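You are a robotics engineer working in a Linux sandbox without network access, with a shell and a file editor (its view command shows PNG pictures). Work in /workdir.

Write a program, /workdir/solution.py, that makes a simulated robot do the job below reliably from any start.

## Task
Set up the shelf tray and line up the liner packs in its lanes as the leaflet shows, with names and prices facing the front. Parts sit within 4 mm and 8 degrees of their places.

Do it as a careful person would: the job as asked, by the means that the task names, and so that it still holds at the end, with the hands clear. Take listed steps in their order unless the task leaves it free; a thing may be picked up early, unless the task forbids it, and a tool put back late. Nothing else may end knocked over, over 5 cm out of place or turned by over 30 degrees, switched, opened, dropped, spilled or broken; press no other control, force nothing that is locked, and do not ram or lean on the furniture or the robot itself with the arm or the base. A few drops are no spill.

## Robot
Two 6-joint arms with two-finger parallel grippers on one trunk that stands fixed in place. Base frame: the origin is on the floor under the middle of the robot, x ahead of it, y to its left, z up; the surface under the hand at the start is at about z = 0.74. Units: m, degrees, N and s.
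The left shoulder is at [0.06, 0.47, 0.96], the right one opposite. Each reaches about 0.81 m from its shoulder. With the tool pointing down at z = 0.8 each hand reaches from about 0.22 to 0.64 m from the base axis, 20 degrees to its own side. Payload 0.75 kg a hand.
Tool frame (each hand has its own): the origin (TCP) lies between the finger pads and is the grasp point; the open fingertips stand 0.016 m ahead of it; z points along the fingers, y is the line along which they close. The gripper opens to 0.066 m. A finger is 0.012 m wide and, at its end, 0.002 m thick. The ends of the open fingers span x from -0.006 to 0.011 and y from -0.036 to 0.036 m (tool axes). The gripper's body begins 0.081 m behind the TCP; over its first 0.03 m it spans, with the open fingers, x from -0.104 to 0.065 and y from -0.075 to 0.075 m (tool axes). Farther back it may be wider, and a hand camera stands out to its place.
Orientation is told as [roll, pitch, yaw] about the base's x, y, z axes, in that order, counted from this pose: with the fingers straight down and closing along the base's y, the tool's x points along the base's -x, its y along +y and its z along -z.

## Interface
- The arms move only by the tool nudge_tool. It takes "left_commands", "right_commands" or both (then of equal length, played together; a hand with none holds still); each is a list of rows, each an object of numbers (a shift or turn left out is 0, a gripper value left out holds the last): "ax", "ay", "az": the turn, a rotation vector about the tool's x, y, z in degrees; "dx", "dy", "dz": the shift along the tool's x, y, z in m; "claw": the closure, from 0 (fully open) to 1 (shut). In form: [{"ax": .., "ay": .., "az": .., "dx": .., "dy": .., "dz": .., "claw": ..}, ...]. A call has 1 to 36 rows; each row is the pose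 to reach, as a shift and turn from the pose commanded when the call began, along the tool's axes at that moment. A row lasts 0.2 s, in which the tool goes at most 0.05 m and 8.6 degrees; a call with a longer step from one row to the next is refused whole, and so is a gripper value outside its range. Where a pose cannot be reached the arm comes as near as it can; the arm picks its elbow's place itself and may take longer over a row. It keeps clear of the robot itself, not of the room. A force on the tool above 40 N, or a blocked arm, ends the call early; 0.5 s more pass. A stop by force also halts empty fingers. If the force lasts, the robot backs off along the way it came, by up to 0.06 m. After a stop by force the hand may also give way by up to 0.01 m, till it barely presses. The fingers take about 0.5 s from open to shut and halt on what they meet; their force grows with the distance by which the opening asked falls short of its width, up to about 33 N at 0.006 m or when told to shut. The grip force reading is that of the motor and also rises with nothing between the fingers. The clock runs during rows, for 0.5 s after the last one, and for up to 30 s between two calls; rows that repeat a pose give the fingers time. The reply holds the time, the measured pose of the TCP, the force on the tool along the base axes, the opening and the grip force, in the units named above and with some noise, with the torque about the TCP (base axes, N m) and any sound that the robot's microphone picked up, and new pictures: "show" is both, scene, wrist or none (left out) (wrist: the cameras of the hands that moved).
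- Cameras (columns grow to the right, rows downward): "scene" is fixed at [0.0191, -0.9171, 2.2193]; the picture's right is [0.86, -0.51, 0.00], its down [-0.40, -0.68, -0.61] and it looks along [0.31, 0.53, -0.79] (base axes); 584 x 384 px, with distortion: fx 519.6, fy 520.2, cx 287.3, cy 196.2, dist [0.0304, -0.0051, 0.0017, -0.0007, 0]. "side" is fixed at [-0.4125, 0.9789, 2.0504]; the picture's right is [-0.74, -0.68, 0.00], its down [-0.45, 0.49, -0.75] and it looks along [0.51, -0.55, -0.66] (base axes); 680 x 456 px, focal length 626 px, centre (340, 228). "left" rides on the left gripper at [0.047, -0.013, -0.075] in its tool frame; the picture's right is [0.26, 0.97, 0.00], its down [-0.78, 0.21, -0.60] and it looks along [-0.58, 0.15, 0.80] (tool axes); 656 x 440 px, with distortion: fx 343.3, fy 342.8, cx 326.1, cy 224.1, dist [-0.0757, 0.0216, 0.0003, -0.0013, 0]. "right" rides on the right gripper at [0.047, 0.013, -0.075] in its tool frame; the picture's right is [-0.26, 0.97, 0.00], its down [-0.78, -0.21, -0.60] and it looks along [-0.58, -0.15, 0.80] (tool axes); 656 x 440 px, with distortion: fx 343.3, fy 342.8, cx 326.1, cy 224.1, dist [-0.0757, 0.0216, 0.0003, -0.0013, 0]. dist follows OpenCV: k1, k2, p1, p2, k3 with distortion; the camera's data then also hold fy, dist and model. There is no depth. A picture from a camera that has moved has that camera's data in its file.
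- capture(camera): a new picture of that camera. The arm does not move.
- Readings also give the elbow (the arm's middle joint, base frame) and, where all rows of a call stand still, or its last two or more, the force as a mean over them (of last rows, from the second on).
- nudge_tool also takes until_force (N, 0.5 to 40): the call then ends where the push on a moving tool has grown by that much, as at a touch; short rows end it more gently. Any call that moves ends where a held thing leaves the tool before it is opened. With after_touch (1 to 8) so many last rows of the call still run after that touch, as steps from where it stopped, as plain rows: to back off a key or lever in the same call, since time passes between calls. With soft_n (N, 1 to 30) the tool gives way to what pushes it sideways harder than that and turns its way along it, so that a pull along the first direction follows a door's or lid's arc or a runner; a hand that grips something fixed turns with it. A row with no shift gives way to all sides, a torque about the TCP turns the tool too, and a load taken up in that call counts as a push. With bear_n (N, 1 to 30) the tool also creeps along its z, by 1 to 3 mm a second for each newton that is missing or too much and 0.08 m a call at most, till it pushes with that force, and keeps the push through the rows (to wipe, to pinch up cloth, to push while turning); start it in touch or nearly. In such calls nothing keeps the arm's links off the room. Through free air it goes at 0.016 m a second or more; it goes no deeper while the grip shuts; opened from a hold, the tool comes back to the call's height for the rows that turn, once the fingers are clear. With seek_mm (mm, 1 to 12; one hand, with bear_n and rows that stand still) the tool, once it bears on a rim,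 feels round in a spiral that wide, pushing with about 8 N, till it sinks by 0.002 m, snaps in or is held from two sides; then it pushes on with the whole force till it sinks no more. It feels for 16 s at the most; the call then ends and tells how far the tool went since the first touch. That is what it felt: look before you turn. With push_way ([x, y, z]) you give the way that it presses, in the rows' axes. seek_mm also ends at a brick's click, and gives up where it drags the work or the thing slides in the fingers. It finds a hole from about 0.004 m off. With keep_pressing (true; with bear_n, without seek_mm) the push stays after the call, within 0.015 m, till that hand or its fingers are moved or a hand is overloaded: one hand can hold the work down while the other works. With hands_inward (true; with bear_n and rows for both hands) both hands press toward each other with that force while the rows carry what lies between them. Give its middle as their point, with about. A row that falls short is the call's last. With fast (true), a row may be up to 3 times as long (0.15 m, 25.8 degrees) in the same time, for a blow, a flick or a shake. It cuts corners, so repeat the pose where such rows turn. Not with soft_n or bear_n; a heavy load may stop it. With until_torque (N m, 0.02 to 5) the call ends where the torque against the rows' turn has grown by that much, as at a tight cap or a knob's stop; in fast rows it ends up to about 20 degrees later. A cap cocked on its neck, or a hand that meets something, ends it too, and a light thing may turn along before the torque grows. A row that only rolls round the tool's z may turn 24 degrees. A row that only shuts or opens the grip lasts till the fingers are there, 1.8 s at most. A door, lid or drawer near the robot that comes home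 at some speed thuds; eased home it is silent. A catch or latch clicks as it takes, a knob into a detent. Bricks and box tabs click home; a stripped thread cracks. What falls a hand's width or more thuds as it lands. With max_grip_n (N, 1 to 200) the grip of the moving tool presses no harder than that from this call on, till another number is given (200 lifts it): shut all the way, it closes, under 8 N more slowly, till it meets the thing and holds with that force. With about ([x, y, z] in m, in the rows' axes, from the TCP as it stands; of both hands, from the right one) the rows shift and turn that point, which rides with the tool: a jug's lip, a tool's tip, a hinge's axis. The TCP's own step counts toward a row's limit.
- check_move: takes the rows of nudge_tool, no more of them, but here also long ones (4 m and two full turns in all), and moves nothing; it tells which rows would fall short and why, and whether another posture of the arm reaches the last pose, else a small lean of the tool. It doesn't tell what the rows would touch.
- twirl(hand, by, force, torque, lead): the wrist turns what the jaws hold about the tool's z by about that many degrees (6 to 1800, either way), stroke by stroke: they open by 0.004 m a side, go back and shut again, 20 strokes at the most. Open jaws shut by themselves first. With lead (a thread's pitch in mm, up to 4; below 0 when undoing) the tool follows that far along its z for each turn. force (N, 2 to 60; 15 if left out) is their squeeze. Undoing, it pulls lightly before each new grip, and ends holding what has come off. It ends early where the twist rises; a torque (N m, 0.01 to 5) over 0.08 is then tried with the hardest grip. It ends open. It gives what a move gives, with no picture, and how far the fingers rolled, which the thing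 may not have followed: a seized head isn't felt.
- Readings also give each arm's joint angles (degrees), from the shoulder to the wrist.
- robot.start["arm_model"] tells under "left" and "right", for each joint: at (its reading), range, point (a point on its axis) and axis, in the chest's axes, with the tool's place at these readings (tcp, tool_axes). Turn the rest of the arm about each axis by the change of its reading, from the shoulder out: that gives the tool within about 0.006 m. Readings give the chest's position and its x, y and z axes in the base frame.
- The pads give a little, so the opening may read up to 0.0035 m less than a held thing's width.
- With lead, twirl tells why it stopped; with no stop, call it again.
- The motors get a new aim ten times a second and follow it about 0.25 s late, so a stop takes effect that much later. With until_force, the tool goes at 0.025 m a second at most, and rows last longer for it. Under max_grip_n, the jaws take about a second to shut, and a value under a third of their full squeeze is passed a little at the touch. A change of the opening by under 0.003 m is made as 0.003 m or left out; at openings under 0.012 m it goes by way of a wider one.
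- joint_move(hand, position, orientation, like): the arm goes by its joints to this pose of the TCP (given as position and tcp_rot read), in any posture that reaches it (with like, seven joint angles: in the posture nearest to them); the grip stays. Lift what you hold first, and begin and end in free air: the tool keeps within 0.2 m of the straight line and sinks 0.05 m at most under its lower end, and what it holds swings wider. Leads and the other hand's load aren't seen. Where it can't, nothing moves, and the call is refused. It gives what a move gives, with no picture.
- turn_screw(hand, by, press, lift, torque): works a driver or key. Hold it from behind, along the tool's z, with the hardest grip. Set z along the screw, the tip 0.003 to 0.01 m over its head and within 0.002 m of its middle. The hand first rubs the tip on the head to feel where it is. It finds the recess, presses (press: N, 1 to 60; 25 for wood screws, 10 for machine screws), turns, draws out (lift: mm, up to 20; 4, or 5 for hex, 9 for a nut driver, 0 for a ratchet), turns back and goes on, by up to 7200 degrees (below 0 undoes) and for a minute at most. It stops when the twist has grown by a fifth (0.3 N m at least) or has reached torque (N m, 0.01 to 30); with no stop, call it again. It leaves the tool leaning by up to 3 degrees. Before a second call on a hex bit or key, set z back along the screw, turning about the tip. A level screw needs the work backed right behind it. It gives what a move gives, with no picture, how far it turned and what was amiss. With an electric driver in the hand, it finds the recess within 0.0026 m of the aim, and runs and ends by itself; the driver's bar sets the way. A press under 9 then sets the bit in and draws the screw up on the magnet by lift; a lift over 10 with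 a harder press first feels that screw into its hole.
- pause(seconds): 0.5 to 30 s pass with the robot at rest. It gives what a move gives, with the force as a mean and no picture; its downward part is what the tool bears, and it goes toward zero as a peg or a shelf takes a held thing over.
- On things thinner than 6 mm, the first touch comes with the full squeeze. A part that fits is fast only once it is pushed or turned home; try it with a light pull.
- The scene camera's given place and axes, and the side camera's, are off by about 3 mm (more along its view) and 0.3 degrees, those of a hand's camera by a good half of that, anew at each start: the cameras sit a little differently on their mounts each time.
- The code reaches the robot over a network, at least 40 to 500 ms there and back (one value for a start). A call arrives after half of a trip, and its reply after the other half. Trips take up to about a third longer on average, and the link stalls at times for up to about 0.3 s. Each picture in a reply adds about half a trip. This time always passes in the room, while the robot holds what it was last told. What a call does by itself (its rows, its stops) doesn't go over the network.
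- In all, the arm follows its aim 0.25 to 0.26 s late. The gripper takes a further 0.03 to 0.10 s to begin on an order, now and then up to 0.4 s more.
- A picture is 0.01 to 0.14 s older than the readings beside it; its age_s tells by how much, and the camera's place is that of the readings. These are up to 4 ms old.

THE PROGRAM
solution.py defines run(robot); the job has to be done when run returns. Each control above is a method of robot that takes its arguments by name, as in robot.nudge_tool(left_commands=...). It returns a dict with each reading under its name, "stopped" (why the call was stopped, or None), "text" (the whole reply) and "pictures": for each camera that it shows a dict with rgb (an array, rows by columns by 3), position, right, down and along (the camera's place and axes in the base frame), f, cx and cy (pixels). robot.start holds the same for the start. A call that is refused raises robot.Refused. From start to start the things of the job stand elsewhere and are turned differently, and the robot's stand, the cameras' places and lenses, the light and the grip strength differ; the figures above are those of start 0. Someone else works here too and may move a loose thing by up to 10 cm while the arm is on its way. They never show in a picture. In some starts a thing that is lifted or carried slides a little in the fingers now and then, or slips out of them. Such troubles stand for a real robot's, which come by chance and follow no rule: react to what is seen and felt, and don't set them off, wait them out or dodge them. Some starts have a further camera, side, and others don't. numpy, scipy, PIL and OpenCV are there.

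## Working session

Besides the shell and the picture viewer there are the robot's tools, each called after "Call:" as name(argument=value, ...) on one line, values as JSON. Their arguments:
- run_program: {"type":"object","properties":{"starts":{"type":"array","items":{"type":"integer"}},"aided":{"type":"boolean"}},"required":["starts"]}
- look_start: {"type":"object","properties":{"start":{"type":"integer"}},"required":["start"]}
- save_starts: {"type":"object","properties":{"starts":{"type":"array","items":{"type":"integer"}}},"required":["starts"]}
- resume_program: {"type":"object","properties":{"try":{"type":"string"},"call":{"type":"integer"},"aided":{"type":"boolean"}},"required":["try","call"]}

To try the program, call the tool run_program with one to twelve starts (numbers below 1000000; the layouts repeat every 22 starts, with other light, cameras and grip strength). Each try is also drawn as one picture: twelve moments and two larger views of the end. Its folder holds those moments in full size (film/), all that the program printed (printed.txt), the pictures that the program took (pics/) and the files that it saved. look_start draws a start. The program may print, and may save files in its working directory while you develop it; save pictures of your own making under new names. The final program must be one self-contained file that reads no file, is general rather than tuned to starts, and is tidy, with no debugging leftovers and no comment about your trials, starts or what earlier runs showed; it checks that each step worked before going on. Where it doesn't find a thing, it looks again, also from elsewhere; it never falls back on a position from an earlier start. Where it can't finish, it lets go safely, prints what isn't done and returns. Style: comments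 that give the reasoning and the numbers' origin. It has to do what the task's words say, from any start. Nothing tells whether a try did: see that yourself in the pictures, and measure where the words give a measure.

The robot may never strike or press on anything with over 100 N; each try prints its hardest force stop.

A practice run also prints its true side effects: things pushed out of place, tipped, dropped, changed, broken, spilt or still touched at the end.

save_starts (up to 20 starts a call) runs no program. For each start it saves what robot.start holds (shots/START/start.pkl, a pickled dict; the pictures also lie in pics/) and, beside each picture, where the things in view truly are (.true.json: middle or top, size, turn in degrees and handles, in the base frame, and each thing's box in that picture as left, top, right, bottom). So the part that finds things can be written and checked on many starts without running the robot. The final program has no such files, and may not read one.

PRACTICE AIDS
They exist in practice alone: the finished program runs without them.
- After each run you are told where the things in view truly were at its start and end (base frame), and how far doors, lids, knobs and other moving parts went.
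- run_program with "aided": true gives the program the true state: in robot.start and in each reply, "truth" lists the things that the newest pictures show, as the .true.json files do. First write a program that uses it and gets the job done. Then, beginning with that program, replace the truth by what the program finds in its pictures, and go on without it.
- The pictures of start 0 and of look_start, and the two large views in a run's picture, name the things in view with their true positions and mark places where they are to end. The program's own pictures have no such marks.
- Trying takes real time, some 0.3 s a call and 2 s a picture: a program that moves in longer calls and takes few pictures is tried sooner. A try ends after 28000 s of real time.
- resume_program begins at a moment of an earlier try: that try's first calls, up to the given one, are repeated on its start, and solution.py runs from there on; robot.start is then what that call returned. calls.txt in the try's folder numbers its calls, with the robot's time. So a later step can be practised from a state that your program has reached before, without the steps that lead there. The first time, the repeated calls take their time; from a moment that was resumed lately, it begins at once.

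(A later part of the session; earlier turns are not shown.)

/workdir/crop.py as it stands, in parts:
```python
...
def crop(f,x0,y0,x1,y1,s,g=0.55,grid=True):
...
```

```bash
cd /workdir; ls; ls dev runs; cat solution.py; cat dev/kin.py
```

```text
crop.py
dev
lst.py
lst2.py
mont.py
pics
runs
shots
solution.py
start0
v
dev:
ba.pkl
ba.py
base.py
ef.py
geo.py
kin.py
t1.py
t2.py
t3.py
t4.py
t5.py
traym.py

runs:
002_start0
003_start0
004_start0
004_start3
import numpy as np
from scipy.spatial.transform import Rotation as Rot
R0=np.diag([-1.,1.,-1.])
def rpy(r,p,y): return Rot.from_euler('xyz',[r,p,y],degrees=True).as_matrix()@R0
def torpy(R): return Rot.from_matrix(R@R0.T).as_euler('xyz',degrees=True)
def rx(a): a=np.radians(a);c,s=np.cos(a),np.sin(a);return np.array([[1,0,0],[0,c,-s],[0,s,c]])
def ry(a): a=np.radians(a);c,s=np.cos(a),np.sin(a);return np.array([[c,0,s],[0,1,0],[-s,0,c]])
def rz(a): a=np.radians(a);c,s=np.cos(a),np.sin(a);return np.array([[c,-s,0],[s,c,0],[0,0,1]])
SH={'left':np.array([0.06,0.47,0.96]),'right':np.array([0.06,-0.47,0.96])}
SG={'left':np.array([-1,1,1,-1,1,-1]),'right':np.ones(6)}
L1,A1,L2,L3=0.30594,11.31,0.3,0.1997
RF=ry(-90)@R0
def fk(h,q):
    q=np.array(q,float)
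    if len(q)==7:q=np.delete(q,2)
    q=q*SG[h]
    a=np.radians(q[1]+A1)
    e=SH[h]+rz(q[0])@[L1*np.sin(a),0,L1*np.cos(a)]
    F=rz(q[0])@ry(q[1]+q[2]-90)
    w=e+F[:,0]*L2
    R=F@rx(q[3])@ry(q[4])@rx(q[5])@RF
    return w+R[:,2]*L3,R
def ik(h,p,R):
    w=np.array(p)-R[:,2]*L3-SH[h]
    q1=np.degrees(np.arctan2(w[1],w[0])); r=np.hypot(w[0],w[1]); d=np.hypot(r,w[2])
    if d>L1+L2: return None
    b=np.degrees(np.arccos((d*d-L1*L1-L2*L2)/(2*L1*L2)))
    a=np.degrees(np.arctan2(r,w[2])-np.arccos((d*d+L1*L1-L2*L2)/(2*d*L1)))
    q2=a-A1;q3=b+A1
    M=(rz(q1)@ry(q2+q3-90)).T@R@RF.T
    q5=np.degrees(np.arccos(np.clip(M[0,0],-1,1)))
    q4=np.degrees(np.arctan2(M[1,0],-M[2,0])); q6=np.degrees(np.arctan2(M[0,1],M[0,2]))
    return np.array([q1,q2,q3,q4,q5,q6])*SG[h]
def tool(tilt_dir,tilt,yaw=0):
    """tool leaning so that the fingers point towards azimuth tilt_dir"""
    ax=rz(tilt_dir)@np.array([0,-1.,0])
    return Rot.from_rotvec(ax*tilt,degrees=True).as_matrix()@rpy(0,0,yaw)
import pickle
def run(robot):
    log=[]; rs=np.random.RandomState(1)
    try:
        for h,o,sg in(('left','right',1),('right','left',-1)):
            robot.joint_move(hand=o,position=[0.3,-sg*0.5,1.05],orientation=[0,0,0])
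            p,R=np.array([0.45,sg*0.2,0.92]),rpy(0,0,0)
            r=robot.joint_move(hand=h,position=list(p),orientation=[0,0,0]); print(r['text']); q=ik(h,p,R); log.append((h,q,[q],r))
            for k in range(90):
                while True:
                    if k%9==0:
                        p2=np.array([rs.uniform(.35,.62),sg*rs.uniform(0,.4),rs.uniform(.88,.94)]); R2=tool(-sg*rs.uniform(0,90),rs.uniform(0,45),rs.uniform(-90,90))
                        q2=ik(h,p2,R2)
                    else:
                        q2=q+rs.randn(6)*[0.2,0.5,1.2][k%3]*np.array([1,1,1,2,2,2])
                    if q2 is not None and q2[1]<66 and q2[2]>22 and 20<q2[4]<115 and abs(q2[3])<90 and abs(q2[5])<150 and fk(h,q2)[0][2]>0.87: break
                n=int(np.ceil(max(np.abs(q2-q)/[3,3,3,4,4,4]).max())) if False else int(np.ceil((np.abs(q2-q)/[3,3,3,4,4,4]).max()))
                n=max(n,1); qs=[q+(q2-q)*(i+1)/n for i in range(n)]
                while qs:
                    part,qs=qs[:36],qs[36:]
                    p,R=fk(h,q); rows=[]
                    for qq in part:
                        p2,R2=fk(h,qq); d=R.T@(p2-p); rv=Rot.from_matrix(R.T@R2).as_rotvec(degrees=True)
                        rows.append(dict(zip(('dx','dy','dz','ax','ay','az'),map(float,np.r_[d,rv]))))
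                    r=robot.nudge_tool(**{h+'_commands':rows},fast=bool(k%9==0)); q=part[-1]
                    log.append((h,q,part,r))
                    if r['stopped'] or 'reach' in r['text']: print(r['text'])
                if k%9==4:
                    r=robot.pause(seconds=2); log.append((h,q,[],r))
    finally:
        pickle.dump(log,open('log.pkl','wb'))
import numpy as np
from scipy.spatial.transform import Rotation as Rot
R0=np.diag([-1.,1.,-1.])
def rpy(r,p,y): return Rot.from_euler('xyz',[r,p,y],degrees=True).as_matrix()@R0
def torpy(R): return Rot.from_matrix(R@R0.T).as_euler('xyz',degrees=True)
def rx(a): a=np.radians(a);c,s=np.cos(a),np.sin(a);return np.array([[1,0,0],[0,c,-s],[0,s,c]])
def ry(a): a=np.radians(a);c,s=np.cos(a),np.sin(a);return np.array([[c,0,s],[0,1,0],[-s,0,c]])
def rz(a): a=np.radians(a);c,s=np.cos(a),np.sin(a);return np.array([[c,-s,0],[s,c,0],[0,0,1]])
SH={'left':np.array([0.06,0.47,0.96]),'right':np.array([0.06,-0.47,0.96])}
SG={'left':np.array([-1,1,1,-1,1,-1]),'right':np.ones(6)}
L1,A1,L2,L3=0.30594,11.31,0.3,0.1997
RF=ry(-90)@R0
def fk(h,q):
    q=np.array(q,float)
    if len(q)==7:q=np.delete(q,2)
    q=q*SG[h]
    a=np.radians(q[1]+A1)
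    e=SH[h]+rz(q[0])@[L1*np.sin(a),0,L1*np.cos(a)]
    F=rz(q[0])@ry(q[1]+q[2]-90)
    w=e+F[:,0]*L2
    R=F@rx(q[3])@ry(q[4])@rx(q[5])@RF
    return w+R[:,2]*L3,R
def ik(h,p,R):
    w=np.array(p)-R[:,2]*L3-SH[h]
    q1=np.degrees(np.arctan2(w[1],w[0])); r=np.hypot(w[0],w[1]); d=np.hypot(r,w[2])
    if d>L1+L2: return None
    b=np.degrees(np.arccos((d*d-L1*L1-L2*L2)/(2*L1*L2)))
    a=np.degrees(np.arctan2(r,w[2])-np.arccos((d*d+L1*L1-L2*L2)/(2*d*L1)))
    q2=a-A1;q3=b+A1
    M=(rz(q1)@ry(q2+q3-90)).T@R@RF.T
    q5=np.degrees(np.arccos(np.clip(M[0,0],-1,1)))
    q4=np.degrees(np.arctan2(M[1,0],-M[2,0])); q6=np.degrees(np.arctan2(M[0,1],M[0,2]))
    return np.array([q1,q2,q3,q4,q5,q6])*SG[h]
def tool(tilt_dir,tilt,yaw=0):
    """tool leaning so that the fingers point towards azimuth tilt_dir"""
    ax=rz(tilt_dir)@np.array([0,-1.,0])
    return Rot.from_rotvec(ax*tilt,degrees=True).as_matrix()@rpy(0,0,yaw)
```

View /workdir/start0/pics/000_scene.png

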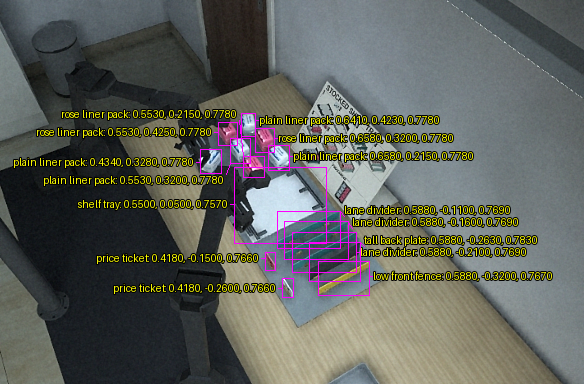

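View /workdir/start0/pics/000_side.png

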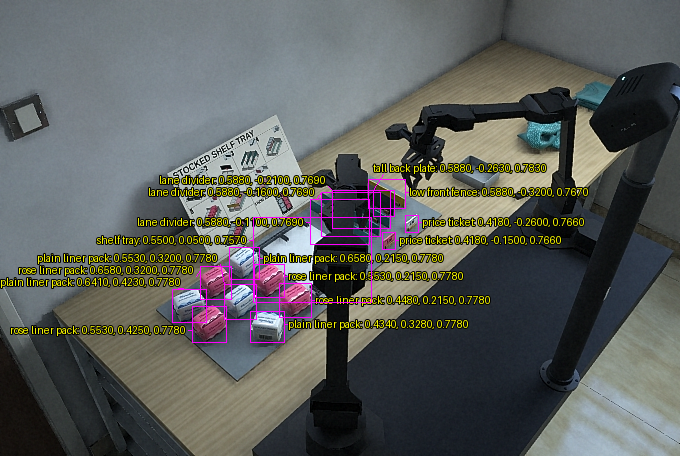

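```bash
cd /workdir; ls runs/003_start0/pics runs/002_start0/pics v; cat dev/traym.py; cat dev/ef.py; cat dev/geo.py; cat dev/base.py
```

```text
runs/002_start0/pics:
000_left.json
000_left.png
000_right.json
000_right.png
000_scene.json
000_scene.png
000_side.json
000_side.png
002_left.json
002_left.png
003_left.json
003_left.png
005_left.json
005_left.png
006_left.json
006_left.png
007_left.json
007_left.png
008_left.json
008_left.png
010_left.json
010_left.png
011_left.json
011_left.png
012_left.json
012_left.png
014_left.json
014_left.png
015_left.json
015_left.png
016_left.json
016_left.png
016_scene.json
016_scene.png
017_right.json
017_right.png
018_right.json
018_right.png
019_right.json
019_right.png
021_right.json
021_right.png
022_right.json
022_right.png
024_right.json
024_right.png

runs/003_start0/pics:
000_left.json
000_left.png
000_right.json
000_right.png
000_scene.json
000_scene.png
000_side.json
000_side.png
002_left.json
002_left.png
003_left.json
003_left.png
005_left.json
005_left.png
006_left.json
006_left.png
007_left.json
007_left.png
009_left.json
009_left.png
010_left.json
010_left.png
012_left.json
012_left.png
013_left.json
013_left.png
014_left.json
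014_left.png
016_left.json
016_left.png
017_left.json
017_left.png
018_left.json
018_left.png
020_left.json
020_left.png
035_left.json
035_left.png
037_left.json
037_left.png
038_left.json
038_left.png
039_left.json
039_left.png
040_left.json
040_left.png
042_left.json
042_left.png
043_left.json
043_left.png
044_left.json
044_left.png
045_left.json
045_left.png
047_left.json
047_left.png
048_left.json
048_left.png
049_left.json
049_left.png
067_left.json
067_left.png
068_left.json
068_left.png
069_left.json
069_left.png
070_left.json
070_left.png
070_scene.json
070_scene.png
071_left.json
071_left.png
072_left.json
072_left.png
073_left.json
073_left.png

v:
a.png
b.png
m.png
m2.png
from ef import *
PAR=dict(zb=5,t=3.5,c=1.0,hc=4,gap=4.6,xb=140,xf=-122.7,xt=-137,yd=88,ld=30,yt=43.7,lt=60,ll=195,xe=145.5,xs=-145.5,ye=101.5,zt=18,ze=17,we=11.6,zd=18,
   mx0=383,mx1=720,my=429,te=3.5,td=3,gd=4,cd=1,hd=4,df=-115.3,db=132.9)
def tray_solids(p):
    g=lambda k:p[k]/1000
    zb,t,c,hc,gap,te,td=map(g,('zb','t','c','hc','gap','te','td'))
    S=[((g('xs'),-g('ye'),0),(g('xe'),g('ye'),zb),'white',0,0)]
    def cross(x,y,l):
        for s in(-1,1):
            xc=x+s*(gap+t)/2; S.append(((xc-t/2,y-l/2,zb),(xc+t/2,y+l/2,g('zt')),'rail',c,hc))
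            yc=y+s*(l+te)/2; S.append(((x-g('we')/2,yc-te/2,zb),(x+g('we')/2,yc+te/2,g('ze')),'rail',c,hc))
        S.append(((x-(gap+t)/2,y-l/2,zb),(x+(gap+t)/2+(0.006 if y else 0),y+l/2,zb+0.0005),'rail',0,0))
    cross(g('xb'),0,g('ll'));cross(g('xf'),0,g('ll'));cross(g('xt'),g('yt'),g('lt'));cross(g('xt'),-g('yt'),g('lt'))
    for y in(-g('yd'),0,g('yd')):
        for s in(-1,1):
            yc=y+s*(g('gd')+td)/2
            for a in (g('df'),g('db')-g('ld')): S.append(((a,yc-td/2,zb),(a+g('ld'),yc+td/2,g('zd')),'rail',g('cd'),g('hd')))
    return S
def box(c,s,col): return (np.array(c)-np.array(s)/2,np.array(c)+np.array(s)/2,col,0,0)
def world(p,y0=0.05,packs=()):
    g=lambda k:p[k]/1000
    B=[(Shape(tray_solids(p)),se3(t=(0.55,y0,0.748)))]
    B.append((Shape([((g('mx0'),-g('my'),0.7479),(g('mx1'),g('my'),0.748),'mat',0,0),((g('mx0')+2e-5,-g('my')+2e-5,0.74),(g('mx1')-2e-5,g('my')-2e-5,0.7478),'rim',0,0)]),se3(t=(0,y0,0))))
    B.append((Shape([((0.2,-2,0.7),(1.0,0.7,0.74),'table',0,0),((0.73,-0.2+y0,0.74),(0.74,0.2+y0,0.76),'leaf',0,0)]),se3()))
    S=[box((0.588,-y,0.769),(0.245,0.003,0.042),'teal') for y in(0.16,0.21,0.26)]
    S+=[box((0.588,-0.3135,0.783),(0.192,0.003,0.07),'black'),box((0.588,-0.37,0.767),(0.192,0.003,0.038),'yellow'),box((0.418,-0.2,0.766),(0.003,0.056,0.036),'pink'),box((0.418,-0.31,0.766),(0.003,0.056,0.036),'card')]
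    B.append((Shape(S),se3(t=(0,y0,0))))
    for x,y,a,c in packs:
        B.append((Shape([box((0,0,0.03),(0.08,0.056,0.062),c)]),se3(Rot.from_euler('z',a,degrees=True).as_matrix(),(x,y,0.748))))
    return B
P0=[(0.434,0.328,33,'pack'),(0.553,0.32,-90,'pack'),(0.641,0.423,-109,'pack'),(0.658,0.215,-86,'pack'),(0.448,0.215,-96,'pink'),(0.553,0.215,-91,'pink'),(0.553,0.425,-92,'pink'),(0.658,0.32,-96,'pink')]
def fingermask(cam,h):
    m=np.ones(cam.mask.shape,np.uint8)
    L=[[(0,146),(213,124),(213,162),(58,440),(0,440)],[(428,178),(412,205),(448,440),(656,440),(656,296)]]
    R=[[(0,292),(208,175),(223,204),(170,440),(0,440)],[(427,118),(427,156),(582,440),(656,440),(656,138)]]
    for p in (L if h=='left' else R): cv2.fillPoly(m,[np.array(p)],0)
    cam.mask=cv2.erode(m,np.ones((7,7)))>0
import numpy as np, cv2
from scipy.spatial.transform import Rotation as Rot
def se3(R=np.eye(3),t=(0,0,0)):
    T=np.eye(4);T[:3,:3]=R;T[:3,3]=t;return T
def inv(T): return se3(T[:3,:3].T,-T[:3,:3].T@T[:3,3])
def act(T,P): return np.asarray(P)@T[:3,:3].T+T[:3,3]
def twist(x): return se3(Rot.from_rotvec(x[3:]).as_matrix(),x[:3])
COL=dict(white=(185,195,205),rail=(68,75,85),mat=(105,115,130),table=(150,132,100),teal=(25,100,105),black=(30,33,42),yellow=(165,135,20),
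         pink=(200,75,120),card=(190,195,200),block=(125,100,65),rim=(105,85,55),pack=(190,200,210),leaf=(160,160,150))
NAMES=list(COL); LOGC=np.log(np.array([COL[n] for n in NAMES],float)+10)
class Shape:
    """convex solids: (lo,hi,colour,chamfer,chamfer height)"""
    def __init__(s,solids):
        N=[];D=[];E=[];s.col=[]
        for k,(lo,hi,col,c,hc) in enumerate(solids):
            lo=np.array(lo,float);hi=np.array(hi,float)
            side=np.array([[0,-1,0],[1,0,0],[0,1,0],[-1,0,0.]])
            ring=np.array([[lo[0],lo[1]],[hi[0],lo[1]],[hi[0],hi[1]],[lo[0],hi[1]]])
            cc=np.broadcast_to(c,2)
            top=ring-np.array([[-1,-1],[1,-1],[1,1],[-1,1]])*cc
            V=[np.c_[ring,[lo[2]]*4],np.c_[ring,[hi[2]-hc]*4],np.c_[top,[hi[2]]*4]]
            sl=side*max(hc,1e-9)+np.c_[np.zeros((4,2)),[cc[1],cc[0]]*2]; sl/=np.linalg.norm(sl,axis=1)[:,None]
            n=np.r_[side,sl,[[0,0,1],[0,0,-1]]]
            N.append(n);D.append((n*np.r_[V[1],V[1],V[2][:1],V[0][:1]]).sum(1));s.col.append(NAMES.index(col))
            for i in range(4):
                j=(i+1)%4
                E.append((V[0][i],V[0][j],n[i],n[9],k));E.append((V[0][j],V[1][j],n[i],n[j],k))
                E.append((V[2][i],V[2][j],n[4+i],n[8],k))
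                if hc>0:
                    E.append((V[1][i],V[1][j],n[i],n[4+i],k));E.append((V[1][j],V[2][j],n[4+i],n[4+j],k))
        s.N=np.array(N);s.D=np.array(D);s.col=np.array(s.col)
        s.a,s.b,s.n1,s.n2,s.k=[np.array(x) for x in zip(*E)]
    def cast(s,o,d):
        den=np.einsum('ri,mpi->rmp',d.astype(np.float32),s.N.astype(np.float32)); num=(s.D-s.N@o).astype(np.float32)
        with np.errstate(divide='ignore',invalid='ignore'): t=num/den
        tin=np.where(den<0,t,-np.inf).max(2); tout=np.where(den>=0,t,np.inf).min(2)
        t=np.where((tin<tout)&(tin>0),tin,np.inf); k=t.argmin(1)
        return t[np.arange(len(d)),k],k
class Cam:
    def __init__(s,p):
        R=np.array([p['right'],p['down'],p['along']],float).T
        s.T=se3(Rot.from_matrix(R).as_matrix(),p['position']); s.rgb=p['rgb']
        s.f=np.array([p['f'],p.get('fy',p['f'])]);s.c=np.array([p['cx'],p['cy']]);s.dist=np.array(p.get('dist',np.zeros(5)),float)
        s.img=cv2.GaussianBlur(s.rgb.astype(np.float32),(0,0),0.7); s.mask=np.ones(s.rgb.shape[:2],bool)
    def px(s,q):
        z=np.maximum(q[...,2],1e-3);x=q[...,0]/z;y=q[...,1]/z
        k1,k2,p1,p2,k3=s.dist;r2=x*x+y*y;rr=np.minimum(r2,2);d=1+rr*(k1+rr*(k2+rr*k3))
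        return np.stack([x*d+2*p1*x*y+p2*(rr+2*x*x),y*d+p1*(rr+2*y*y)+2*p2*x*y],-1)*s.f+s.c
    def proj(s,P,T=None): return s.px(act(inv(s.T if T is None else T),P))
    def rays(s,uv):
        K=np.array([[s.f[0],0,s.c[0]],[0,s.f[1],s.c[1]],[0,0,1]])
        n=cv2.undistortPoints(np.asarray(uv,float).reshape(-1,1,2),K,s.dist).reshape(-1,2)
        return np.c_[n,np.ones(len(n))]
    def ok(s,uv,m=3):
        h,w=s.mask.shape
        i=(uv[...,0]>m)&(uv[...,0]<w-1-m)&(uv[...,1]>m)&(uv[...,1]<h-1-m)
        return i&s.mask[np.clip(uv[...,1],0,h-1).astype(int),np.clip(uv[...,0],0,w-1).astype(int)]
def castall(bodies,o,d):
    best=np.full(len(d),np.inf);bi=np.full(len(d),-1);col=np.full(len(d),-1)
    for i,(sh,T) in enumerate(bodies):
        t,k=sh.cast(act(inv(T),o),d@T[:3,:3]); m=t<best
        best[m]=t[m];bi[m]=i;col[m]=sh.col[k[m]]
    return best,bi,col
def outline(cam,bodies,which,step=4,T=None):
    T=cam.T if T is None else T
    out=[]
    for i in which:
        sh,B=bodies[i]; M=inv(T)@B; o=inv(M)[:3,3]
        f1=((o-sh.a)*sh.n1).sum(1)>0;f2=((o-sh.a)*sh.n2).sum(1)>0
        for e in np.nonzero(f1!=f2)[0]:
            L=np.linalg.norm(sh.b[e]-sh.a[e]); n=int(L/0.0007)+2
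            u=(np.arange(n)+.5)/n; q=act(M,sh.a[e]+u[:,None]*(sh.b[e]-sh.a[e])); uv=cam.px(q)
            g=(q[:,2]>0.02)&cam.ok(uv)
            if g.sum()<2: continue
            u=u[g];uv=uv[g]; c=np.r_[0,np.cumsum(np.minimum(np.linalg.norm(np.diff(uv,axis=0),axis=1),10))]
            m=int(c[-1]/step+.5)
            if m<1: continue
            j=np.searchsorted(c,(np.arange(m)+.5)/m*c[-1])
            out.append(np.c_[np.full(m,i),np.full(m,e),u[j]])
    if not out: return None
    out=np.concatenate(out); bi=out[:,0].astype(int);e=out[:,1].astype(int);u=out[:,2]
    P=np.zeros((len(u),3));Dv=P.copy();Nn=P.copy();Pl=P.copy();own=np.zeros(len(u),int)
    for i in which:
        sh,B=bodies[i];m=bi==i;ee=e[m]
        Pl[m]=sh.a[ee]+u[m,None]*(sh.b[ee]-sh.a[ee]);P[m]=act(B,Pl[m]);Dv[m]=(sh.b[ee]-sh.a[ee])@B[:3,:3].T;Nn[m]=(sh.n1[ee]+sh.n2[ee])@B[:3,:3].T;own[m]=sh.col[sh.k[ee]]
    Dv/=np.linalg.norm(Dv,axis=1)[:,None]
    uv=cam.proj(P,T);t=cam.proj(P+Dv*1e-4,T)-uv;n=np.c_[t[:,1],-t[:,0]];n/=np.linalg.norm(n,axis=1)[:,None]+1e-12
    n*=np.sign(((cam.proj(P+Nn*1e-4,T)-uv)*n).sum(1))[:,None]
    z=act(inv(T),P)[:,2]
    r=cam.rays(np.r_[uv-0.3*n,uv+1.0*n,uv+2.5*n])@T[:3,:3].T
    d,b,c=[x.reshape(3,-1) for x in castall(bodies,T[:3,3],r)]
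    good=(c[0]==own)&(b[0]==bi)&(np.abs(d[0]-z)<0.01+0.03*z)&(c[1]>=0)&(c[1]!=own)&(c[2]==c[1])&(d[1]>z-0.006)
    dc=LOGC[c[1]]-LOGC[own]
    good&=(np.linalg.norm(dc,axis=1)>0.3)&(own!=NAMES.index('rim'))
    return {k:v[good] for k,v in dict(b=bi,e=e,u=u,P=P,Pl=Pl,uv=uv,n=n,dc=dc,own=own,bg=c[1]).items()}
def sample(img,uv): 
    uv=uv.astype(np.float32); return cv2.remap(img,uv[...,0],uv[...,1],cv2.INTER_LINEAR,borderMode=cv2.BORDER_REPLICATE)
def measure(cam,S,uv,rng):
    s=np.arange(-rng-1,rng+1.01,0.5)
    pts=uv[:,None]+s[None,:,None]*S['n'][:,None]
    v=sample(cam.img,pts); lg=np.log(v+10)
    dn=S['dc']/np.linalg.norm(S['dc'],axis=1)[:,None]
    g=((lg[:,4:]-lg[:,:-4])*dn[:,None]).sum(2)
    gl=((v[:,4:]-v[:,:-4])*dn[:,None]).sum(2)
    s=s[2:-2]; g=g*cam.ok(pts[:,2:-2],1)
    w=g*np.exp(-0.5*(s/rng)**2)
    j=w.argmax(1); r=np.arange(len(j))
    for _ in range(2):
        j=np.clip(j,1,len(s)-2); j=j+np.argmax(np.c_[gl[r,j-1],gl[r,j],gl[r,j+1]],1)-1
    edge=(j<1)|(j>len(s)-2); j=np.clip(j,1,len(s)-2)
    a,b,c=gl[r,j-1],gl[r,j],gl[r,j+1]
    off=s[j]+0.5*np.clip(0.5*(a-c)/np.minimum(a-2*b+c,-1e-6),-1,1)
    q=np.clip(g[r,j]/(0.3*np.linalg.norm(S['dc'],axis=1)),0,1)*(~edge)*(g[r,j]>0.06)
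    return uv+off[:,None]*S['n'],q
def shift_search(cam,S,rng,rolls,st=2):
    lg=cv2.GaussianBlur(np.log(cam.img+10),(0,0),1.3)
    G=np.concatenate([cv2.Sobel(lg,-1,1,0),cv2.Sobel(lg,-1,0,1)],2)/8*cam.mask[...,None]
    pad=rng+80; G=np.pad(G,((pad,pad),(pad,pad),(0,0)))
    k=np.linspace(0,len(S['uv'])-1,min(400,len(S['uv']))).astype(int)
    dn=S['dc'][k]/(S['dc'][k]**2).sum(1)[:,None]
    W=np.c_[dn*S['n'][k,:1],dn*S['n'][k,1:]].astype(np.float32)
    best=(-1e9,)
    for a in rolls:
        c,s=np.cos(np.radians(a)),np.sin(np.radians(a))
        uv=np.round((S['uv'][k]-cam.c)@np.array([[c,s],[-s,c]])+cam.c).astype(int)+pad
        acc=0
        for (u,v),w in zip(uv,W): acc=acc+np.clip(G[v-rng:v+rng+1:st,u-rng:u+rng+1:st]@w,-0.03,0.1)
        i,j=np.unravel_index(acc.argmax(),acc.shape)
        if acc[i,j]>best[0]: best=(acc[i,j],a,j*st-rng,i*st-rng)
    _,a,du,dv=best
    return se3(Rot.from_rotvec([dv/cam.f[1],-du/cam.f[0],-np.radians(a)]).as_matrix())
def fit_cam(cam,bodies,which,sig=(0.008,0.05),rngs=(10,7,5,3,2,2),search=40):
    T0=cam.T.copy()
    if search:
        S=outline(cam,bodies,which); cam.T=cam.T@shift_search(cam,S,search,np.arange(-6,6.1,1.5))
    Wp=np.r_[[1/sig[0]]*3,[1/sig[1]]*3]
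    for rng in rngs:
        S=outline(cam,bodies,which); m,q=measure(cam,S,S['uv'],rng)
        for it in range(5):
            f=lambda T:((cam.proj(S['P'],T)-m)*S['n']).sum(1)
            r=f(cam.T); J=np.array([(f(cam.T@twist(1e-5*e))-r)/1e-5 for e in np.eye(6)]).T
            w=q/(1+(r/(0.25*rng))**2)**2/(0.5*rng)**2
            D=inv(T0)@cam.T; x=np.r_[D[:3,3],Rot.from_matrix(D[:3,:3]).as_rotvec()]
            H=J.T@(J*w[:,None])+np.diag(Wp**2)
            cam.T=cam.T@twist(-np.linalg.solve(H,J.T@(w*r)+Wp**2*x))
    return S,m,q,r
def draw(cam,bodies,which,S=None,r=None,q=None,s=2,wire=True):
    im=cv2.resize((255*(cam.rgb[...,::-1]/255.)**0.7).astype('uint8'),None,fx=s,fy=s,interpolation=cv2.INTER_CUBIC)
    if S is None: S=outline(cam,bodies,which,step=3)
    if S is None: return im
    for i,p in enumerate(cam.proj(S['P'])):
        c=(0,255,255) if r is None else ((0,255,0) if abs(r[i])<1 and q[i]>0.3 else (0,0,255))
        cv2.circle(im,tuple(np.round((p*s+(s-1)/2)*16).astype(int)),16,c,-1,cv2.LINE_AA,4)
    return im
import numpy as np, cv2, pickle, json
from scipy.spatial.transform import Rotation as Rot
R0=np.diag([-1.,1.,-1.])
def rpy(r,p,y): return Rot.from_euler('xyz',[r,p,y],degrees=True).as_matrix()@R0
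def torpy(R): return Rot.from_matrix(R@R0.T).as_euler('xyz',degrees=True)
def camR(p): 
    R=np.array([p['right'],p['down'],p['along']],float).T
    u,_,vt=np.linalg.svd(R); return u@vt
def proj(p,P,R=None,c=None):
    R=camR(p) if R is None else R; c=np.array(p['position']) if c is None else c
    q=(np.asarray(P,float)-c)@R
    x=q[...,0]/q[...,2];y=q[...,1]/q[...,2]
    k1,k2,p1,p2,k3=p.get('dist',np.zeros(5))
    r2=x*x+y*y; d=1+k1*r2+k2*r2*r2+k3*r2**3
    xd=x*d+2*p1*x*y+p2*(r2+2*x*x); yd=y*d+p1*(r2+2*y*y)+2*p2*x*y
    return np.stack([p['f']*xd+p['cx'],p.get('fy',p['f'])*yd+p['cy']],-1)
def ray(p,uv,R=None):
    R=camR(p) if R is None else R
    K=np.array([[p['f'],0,p['cx']],[0,p.get('fy',p['f']),p['cy']],[0,0,1]])
    n=cv2.undistortPoints(np.asarray(uv,float).reshape(-1,1,2),K,np.array(p.get('dist',np.zeros(5)),float)).reshape(-1,2)
    return np.c_[n,np.ones(len(n))]@R.T
def onz(p,uv,z,R=None,c=None):
    d=ray(p,uv,R); c=np.array(p['position']) if c is None else c
    return c+d*((z-c[2])/d[:,2])[:,None]
def plane_view(p,o,ex,ey,nx,ny,R=None,c=None):
    g=np.array(o)+np.arange(nx)[None,:,None]*np.array(ex)+np.arange(ny)[:,None,None]*np.array(ey)
    uv=proj(p,g,R,c).astype(np.float32)
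    return cv2.remap(p['rgb'],uv[...,0],uv[...,1],cv2.INTER_CUBIC)
import numpy as np, cv2, pickle, time, os
from scipy.spatial.transform import Rotation as Rot
R0=np.diag([-1.,1.,-1.])
def rpy(r,p,y): return Rot.from_euler('xyz',[r,p,y],degrees=True).as_matrix()@R0
def torpy(R): return Rot.from_matrix(R@R0.T).as_euler('xyz',degrees=True)
class X:
    def __init__(s,robot):
        s.r=robot; s.last=robot.start; s.log=[]; s.n=0
    def pose(s,h): return np.array(s.last[h+'_position']), rpy(*s.last[h+'_tcp_rot'])
    def rec(s,tag,rep):
        s.last=rep
        s.log.append((tag,{k:v for k,v in rep.items()}))
    def save(s):
        pickle.dump(s.log,open('log.pkl','wb'))
    def rel(s,h,dp,dR=None,claw=None,v=0.04,w=7,hold=0,show=None,tag='',**kw):
        p,R=s.pose(h)
        d=R.T@np.array(dp); rv=np.zeros(3) if dR is None else R.T@Rot.from_matrix(dR).as_rotvec(degrees=True)
        n=int(max(1,np.ceil(np.linalg.norm(d)/v),np.ceil(np.linalg.norm(rv)/w)))
        rows=[]
        for k in list(range(1,n+1))+[n]*hold:
            f=k/n
            row=dict(dx=d[0]*f,dy=d[1]*f,dz=d[2]*f,ax=rv[0]*f,ay=rv[1]*f,az=rv[2]*f)
            row={a:float(b) for a,b in row.items()}
            if claw is not None: row['claw']=claw
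            rows.append(row)
        a={h+'_commands':rows}; a.update(kw)
        if show: a['show']=show
        rep=s.r.nudge_tool(**a); s.rec(tag,rep)
        return rep
    def goto(s,h,p,R,**kw):
        p0,Rc=s.pose(h)
        rep=s.rel(h,np.array(p)-p0,R@Rc.T,**kw)
        p1,R1=s.pose(h)
        print(kw.get('tag',''),h,'goal',np.round(p,4),np.round(torpy(R),1),'got',p1,rep[h+'_tcp_rot'],'F',rep[h+'_force'],'stop',rep['stopped'],'t',rep['time'])
        return rep
```

View /workdir/runs/003_start0/pics/005_left.png

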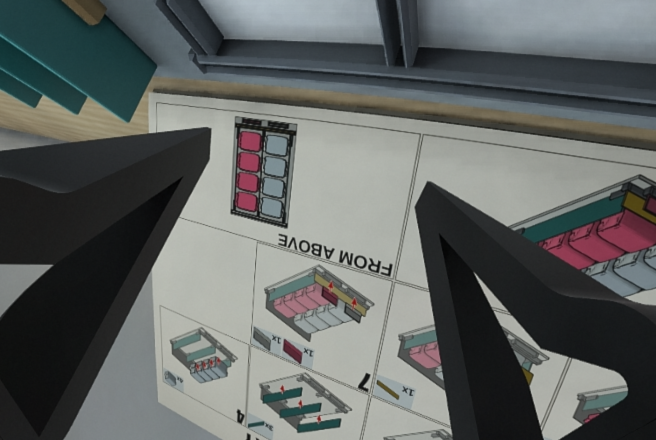

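```bash
cd /workdir; python3 - <<'E'
import json
t=json.load(open('shots/0/pics/000_scene.true.json'))
print(json.dumps(t)[:5000])
E
cat runs/003_start0/calls.txt | head -20; cat mont.py crop.py
```

```text
{"time_s": 0.0, "things": [{"name": "lane divider", "centre": [0.588, -0.11, 0.769], "size": [0.003, 0.245, 0.042], "yaw": -90.0, "tilt": 0, "foot_top_z": [0.748, 0.79], "box": [277, 211, 340, 248]}, {"name": "lane divider", "centre": [0.588, -0.16, 0.769], "size": [0.003, 0.245, 0.042], "yaw": -90.0, "tilt": 0, "foot_top_z": [0.748, 0.79], "box": [284, 221, 348, 259]}, {"name": "lane divider", "centre": [0.588, -0.21, 0.769], "size": [0.003, 0.245, 0.042], "yaw": -90.0, "tilt": 0, "foot_top_z": [0.748, 0.79], "box": [292, 232, 356, 272]}, {"name": "tall back plate", "centre": [0.588, -0.263, 0.783], "size": [0.192, 0.003, 0.07], "yaw": 0.0, "tilt": 2, "foot_top_z": [0.748, 0.818], "box": [309, 242, 360, 281]}, {"name": "low front fence", "centre": [0.588, -0.32, 0.767], "size": [0.192, 0.003, 0.038], "yaw": 0.0, "tilt": 0, "foot_top_z": [0.748, 0.786], "box": [318, 261, 369, 295]}, {"name": "plain liner pack", "centre": [0.641, 0.423, 0.778], "size": [0.073, 0.051, 0.059], "yaw": -109.0, "tilt": 0, "foot_top_z": [0.748, 0.807], "box": [241, 113, 255, 136]}, {"name": "plain liner pack", "centre": [0.658, 0.215, 0.778], "size": [0.073, 0.051, 0.059], "yaw": -86.0, "tilt": 0, "foot_top_z": [0.748, 0.807], "box": [268, 145, 289, 170]}, {"name": "plain liner pack", "centre": [0.553, 0.32, 0.778], "size": [0.073, 0.051, 0.059], "yaw": -90.0, "tilt": 0, "foot_top_z": [0.748, 0.807], "box": [230, 138, 250, 163]}, {"name": "plain liner pack", "centre": [0.434, 0.328, 0.778], "size": [0.073, 0.051, 0.059], "yaw": 33.0, "tilt": 0, "foot_top_z": [0.748, 0.807], "box": [200, 149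, 221, 173]}, {"name": "price ticket", "centre": [0.418, -0.26, 0.766], "size": [0.056, 0.003, 0.036], "yaw": -90.0, "tilt": 0, "foot_top_z": [0.748, 0.784], "box": [282, 278, 293, 297]}, {"name": "rose liner pack", "centre": [0.658, 0.32, 0.778], "size": [0.073, 0.051, 0.059], "yaw": -96.0, "tilt": 0, "foot_top_z": [0.748, 0.807], "box": [255, 128, 274, 152]}, {"name": "rose liner pack", "centre": [0.553, 0.425, 0.778], "size": [0.073, 0.051, 0.059], "yaw": -92.0, "tilt": 0, "foot_top_z": [0.748, 0.807], "box": [218, 122, 237, 145]}, {"name": "rose liner pack", "centre": [0.553, 0.215, 0.778], "size": [0.073, 0.051, 0.059], "yaw": -91.0, "tilt": 0, "foot_top_z": [0.748, 0.807], "box": [243, 156, 264, 177]}, {"name": "rose liner pack", "centre": [0.448, 0.215, 0.778], "size": [0.073, 0.051, 0.059], "yaw": -96.0, "tilt": 0, "foot_top_z": [0.748, 0.807]}, {"name": "price ticket", "centre": [0.418, -0.15, 0.766], "size": [0.056, 0.003, 0.036], "yaw": -90.0, "tilt": 0, "foot_top_z": [0.748, 0.784], "box": [265, 252, 275, 270]}, {"name": "shelf tray", "centre": [0.55, 0.05, 0.757], "size": [0.204, 0.291, 0.018], "yaw": -90.0, "tilt": 0, "foot_top_z": [0.748, 0.766], "box": [234, 167, 326, 243]}]}
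1 2.1 s nudge_tool
2 3.8 s nudge_tool
3 6.1 s nudge_tool
4 7.8 s nudge_tool
5 10.1 s nudge_tool
6 11.6 s nudge_tool
7 15.1 s nudge_tool
8 17.2 s nudge_tool
9 18.9 s nudge_tool
10 20.4 s nudge_tool
11 24.1 s nudge_tool
12 25.7 s nudge_tool
13 26.9 s nudge_tool
14 29.2 s nudge_tool
15 31.0 s nudge_tool
16 32.2 s nudge_tool
17 33.3 s nudge_tool
18 34.4 s nudge_tool
19 35.4 s nudge_tool
20 36.5 s nudge_tool
import sys,cv2,numpy as np
def mont(files,out,cols=3,scale=1.0,labels=None):
    ims=[cv2.imread(f) if isinstance(f,str) else f for f in files]
    ims=[cv2.resize(i,None,fx=scale,fy=scale,interpolation=cv2.INTER_CUBIC if scale>1 else cv2.INTER_AREA) for i in ims]
    H=max(i.shape[0] for i in ims);W=max(i.shape[1] for i in ims)
    rows=(len(ims)+cols-1)//cols
    o=np.zeros((rows*H,cols*W,3),np.uint8)
    for k,i in enumerate(ims):
        r,c=divmod(k,cols);o[r*H:r*H+i.shape[0],c*W:c*W+i.shape[1]]=i
        l=labels[k] if labels else (files[k][-28:] if isinstance(files[k],str) else str(k))
        cv2.putText(o,str(l),(c*W+3,r*H+14),0,0.45,(0,255,255),1)
    cv2.imwrite(out,o)
if __name__=='__main__':
    mont(sys.argv[4:],sys.argv[1],int(sys.argv[2]),float(sys.argv[3]))
import sys,cv2,numpy as np
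def crop(f,x0,y0,x1,y1,s,g=0.55,grid=True):
    i=cv2.imread(f) if isinstance(f,str) else f
    i=(255*(i[y0:y1,x0:x1]/255.)**g).astype('uint8')
    i=cv2.resize(i,None,fx=s,fy=s,interpolation=cv2.INTER_CUBIC)
    if grid:
        for x in range((x0+9)//10*10,x1,10):
            X=int((x-x0+.5)*s); cv2.line(i,(X,0),(X,6),(0,255,255)); 
            if x%20==0: cv2.putText(i,str(x),(X-12,30),0,0.4,(0,255,255))
        for y in range((y0+9)//10*10,y1,10):
            Y=int((y-y0+.5)*s); cv2.line(i,(0,Y),(6,Y),(0,255,255)); cv2.putText(i,str(y),(8,Y+4),0,0.4,(0,255,255))
    return i
```

```bash
cd /workdir; python3 mont.py v/m.png 2 1 runs/003_start0/pics/002_left.png runs/003_start0/pics/003_left.png runs/003_start0/pics/006_left.png runs/003_start0/pics/007_left.png
```

```text
(no output)
```

View /workdir/v/m.png

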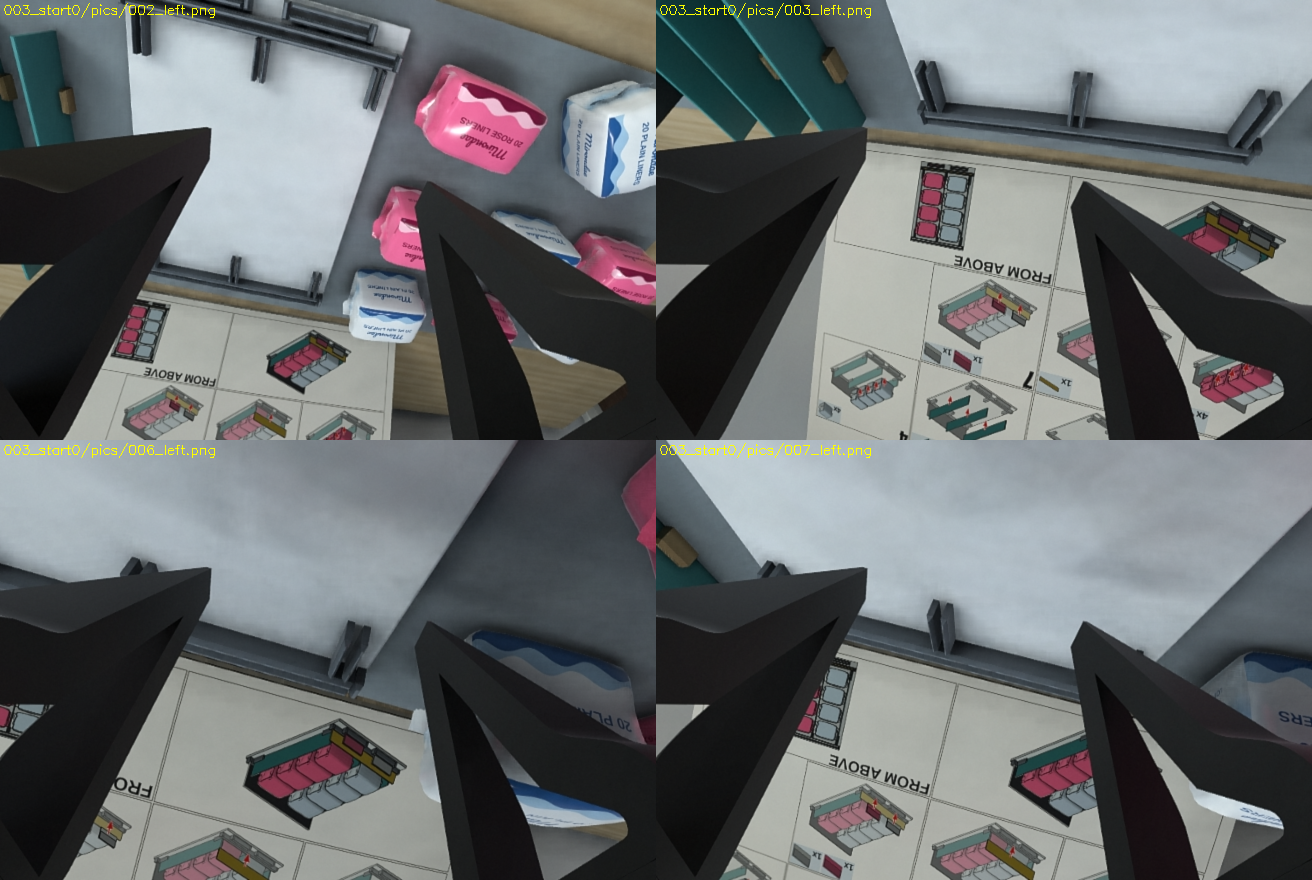

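```bash
cd /workdir; python3 - <<'E'
from crop import crop
import cv2
cv2.imwrite('v/a.png',crop('runs/003_start0/pics/005_left.png',220,108,305,236,8,g=0.7))
E
```

```text
(no output)
```

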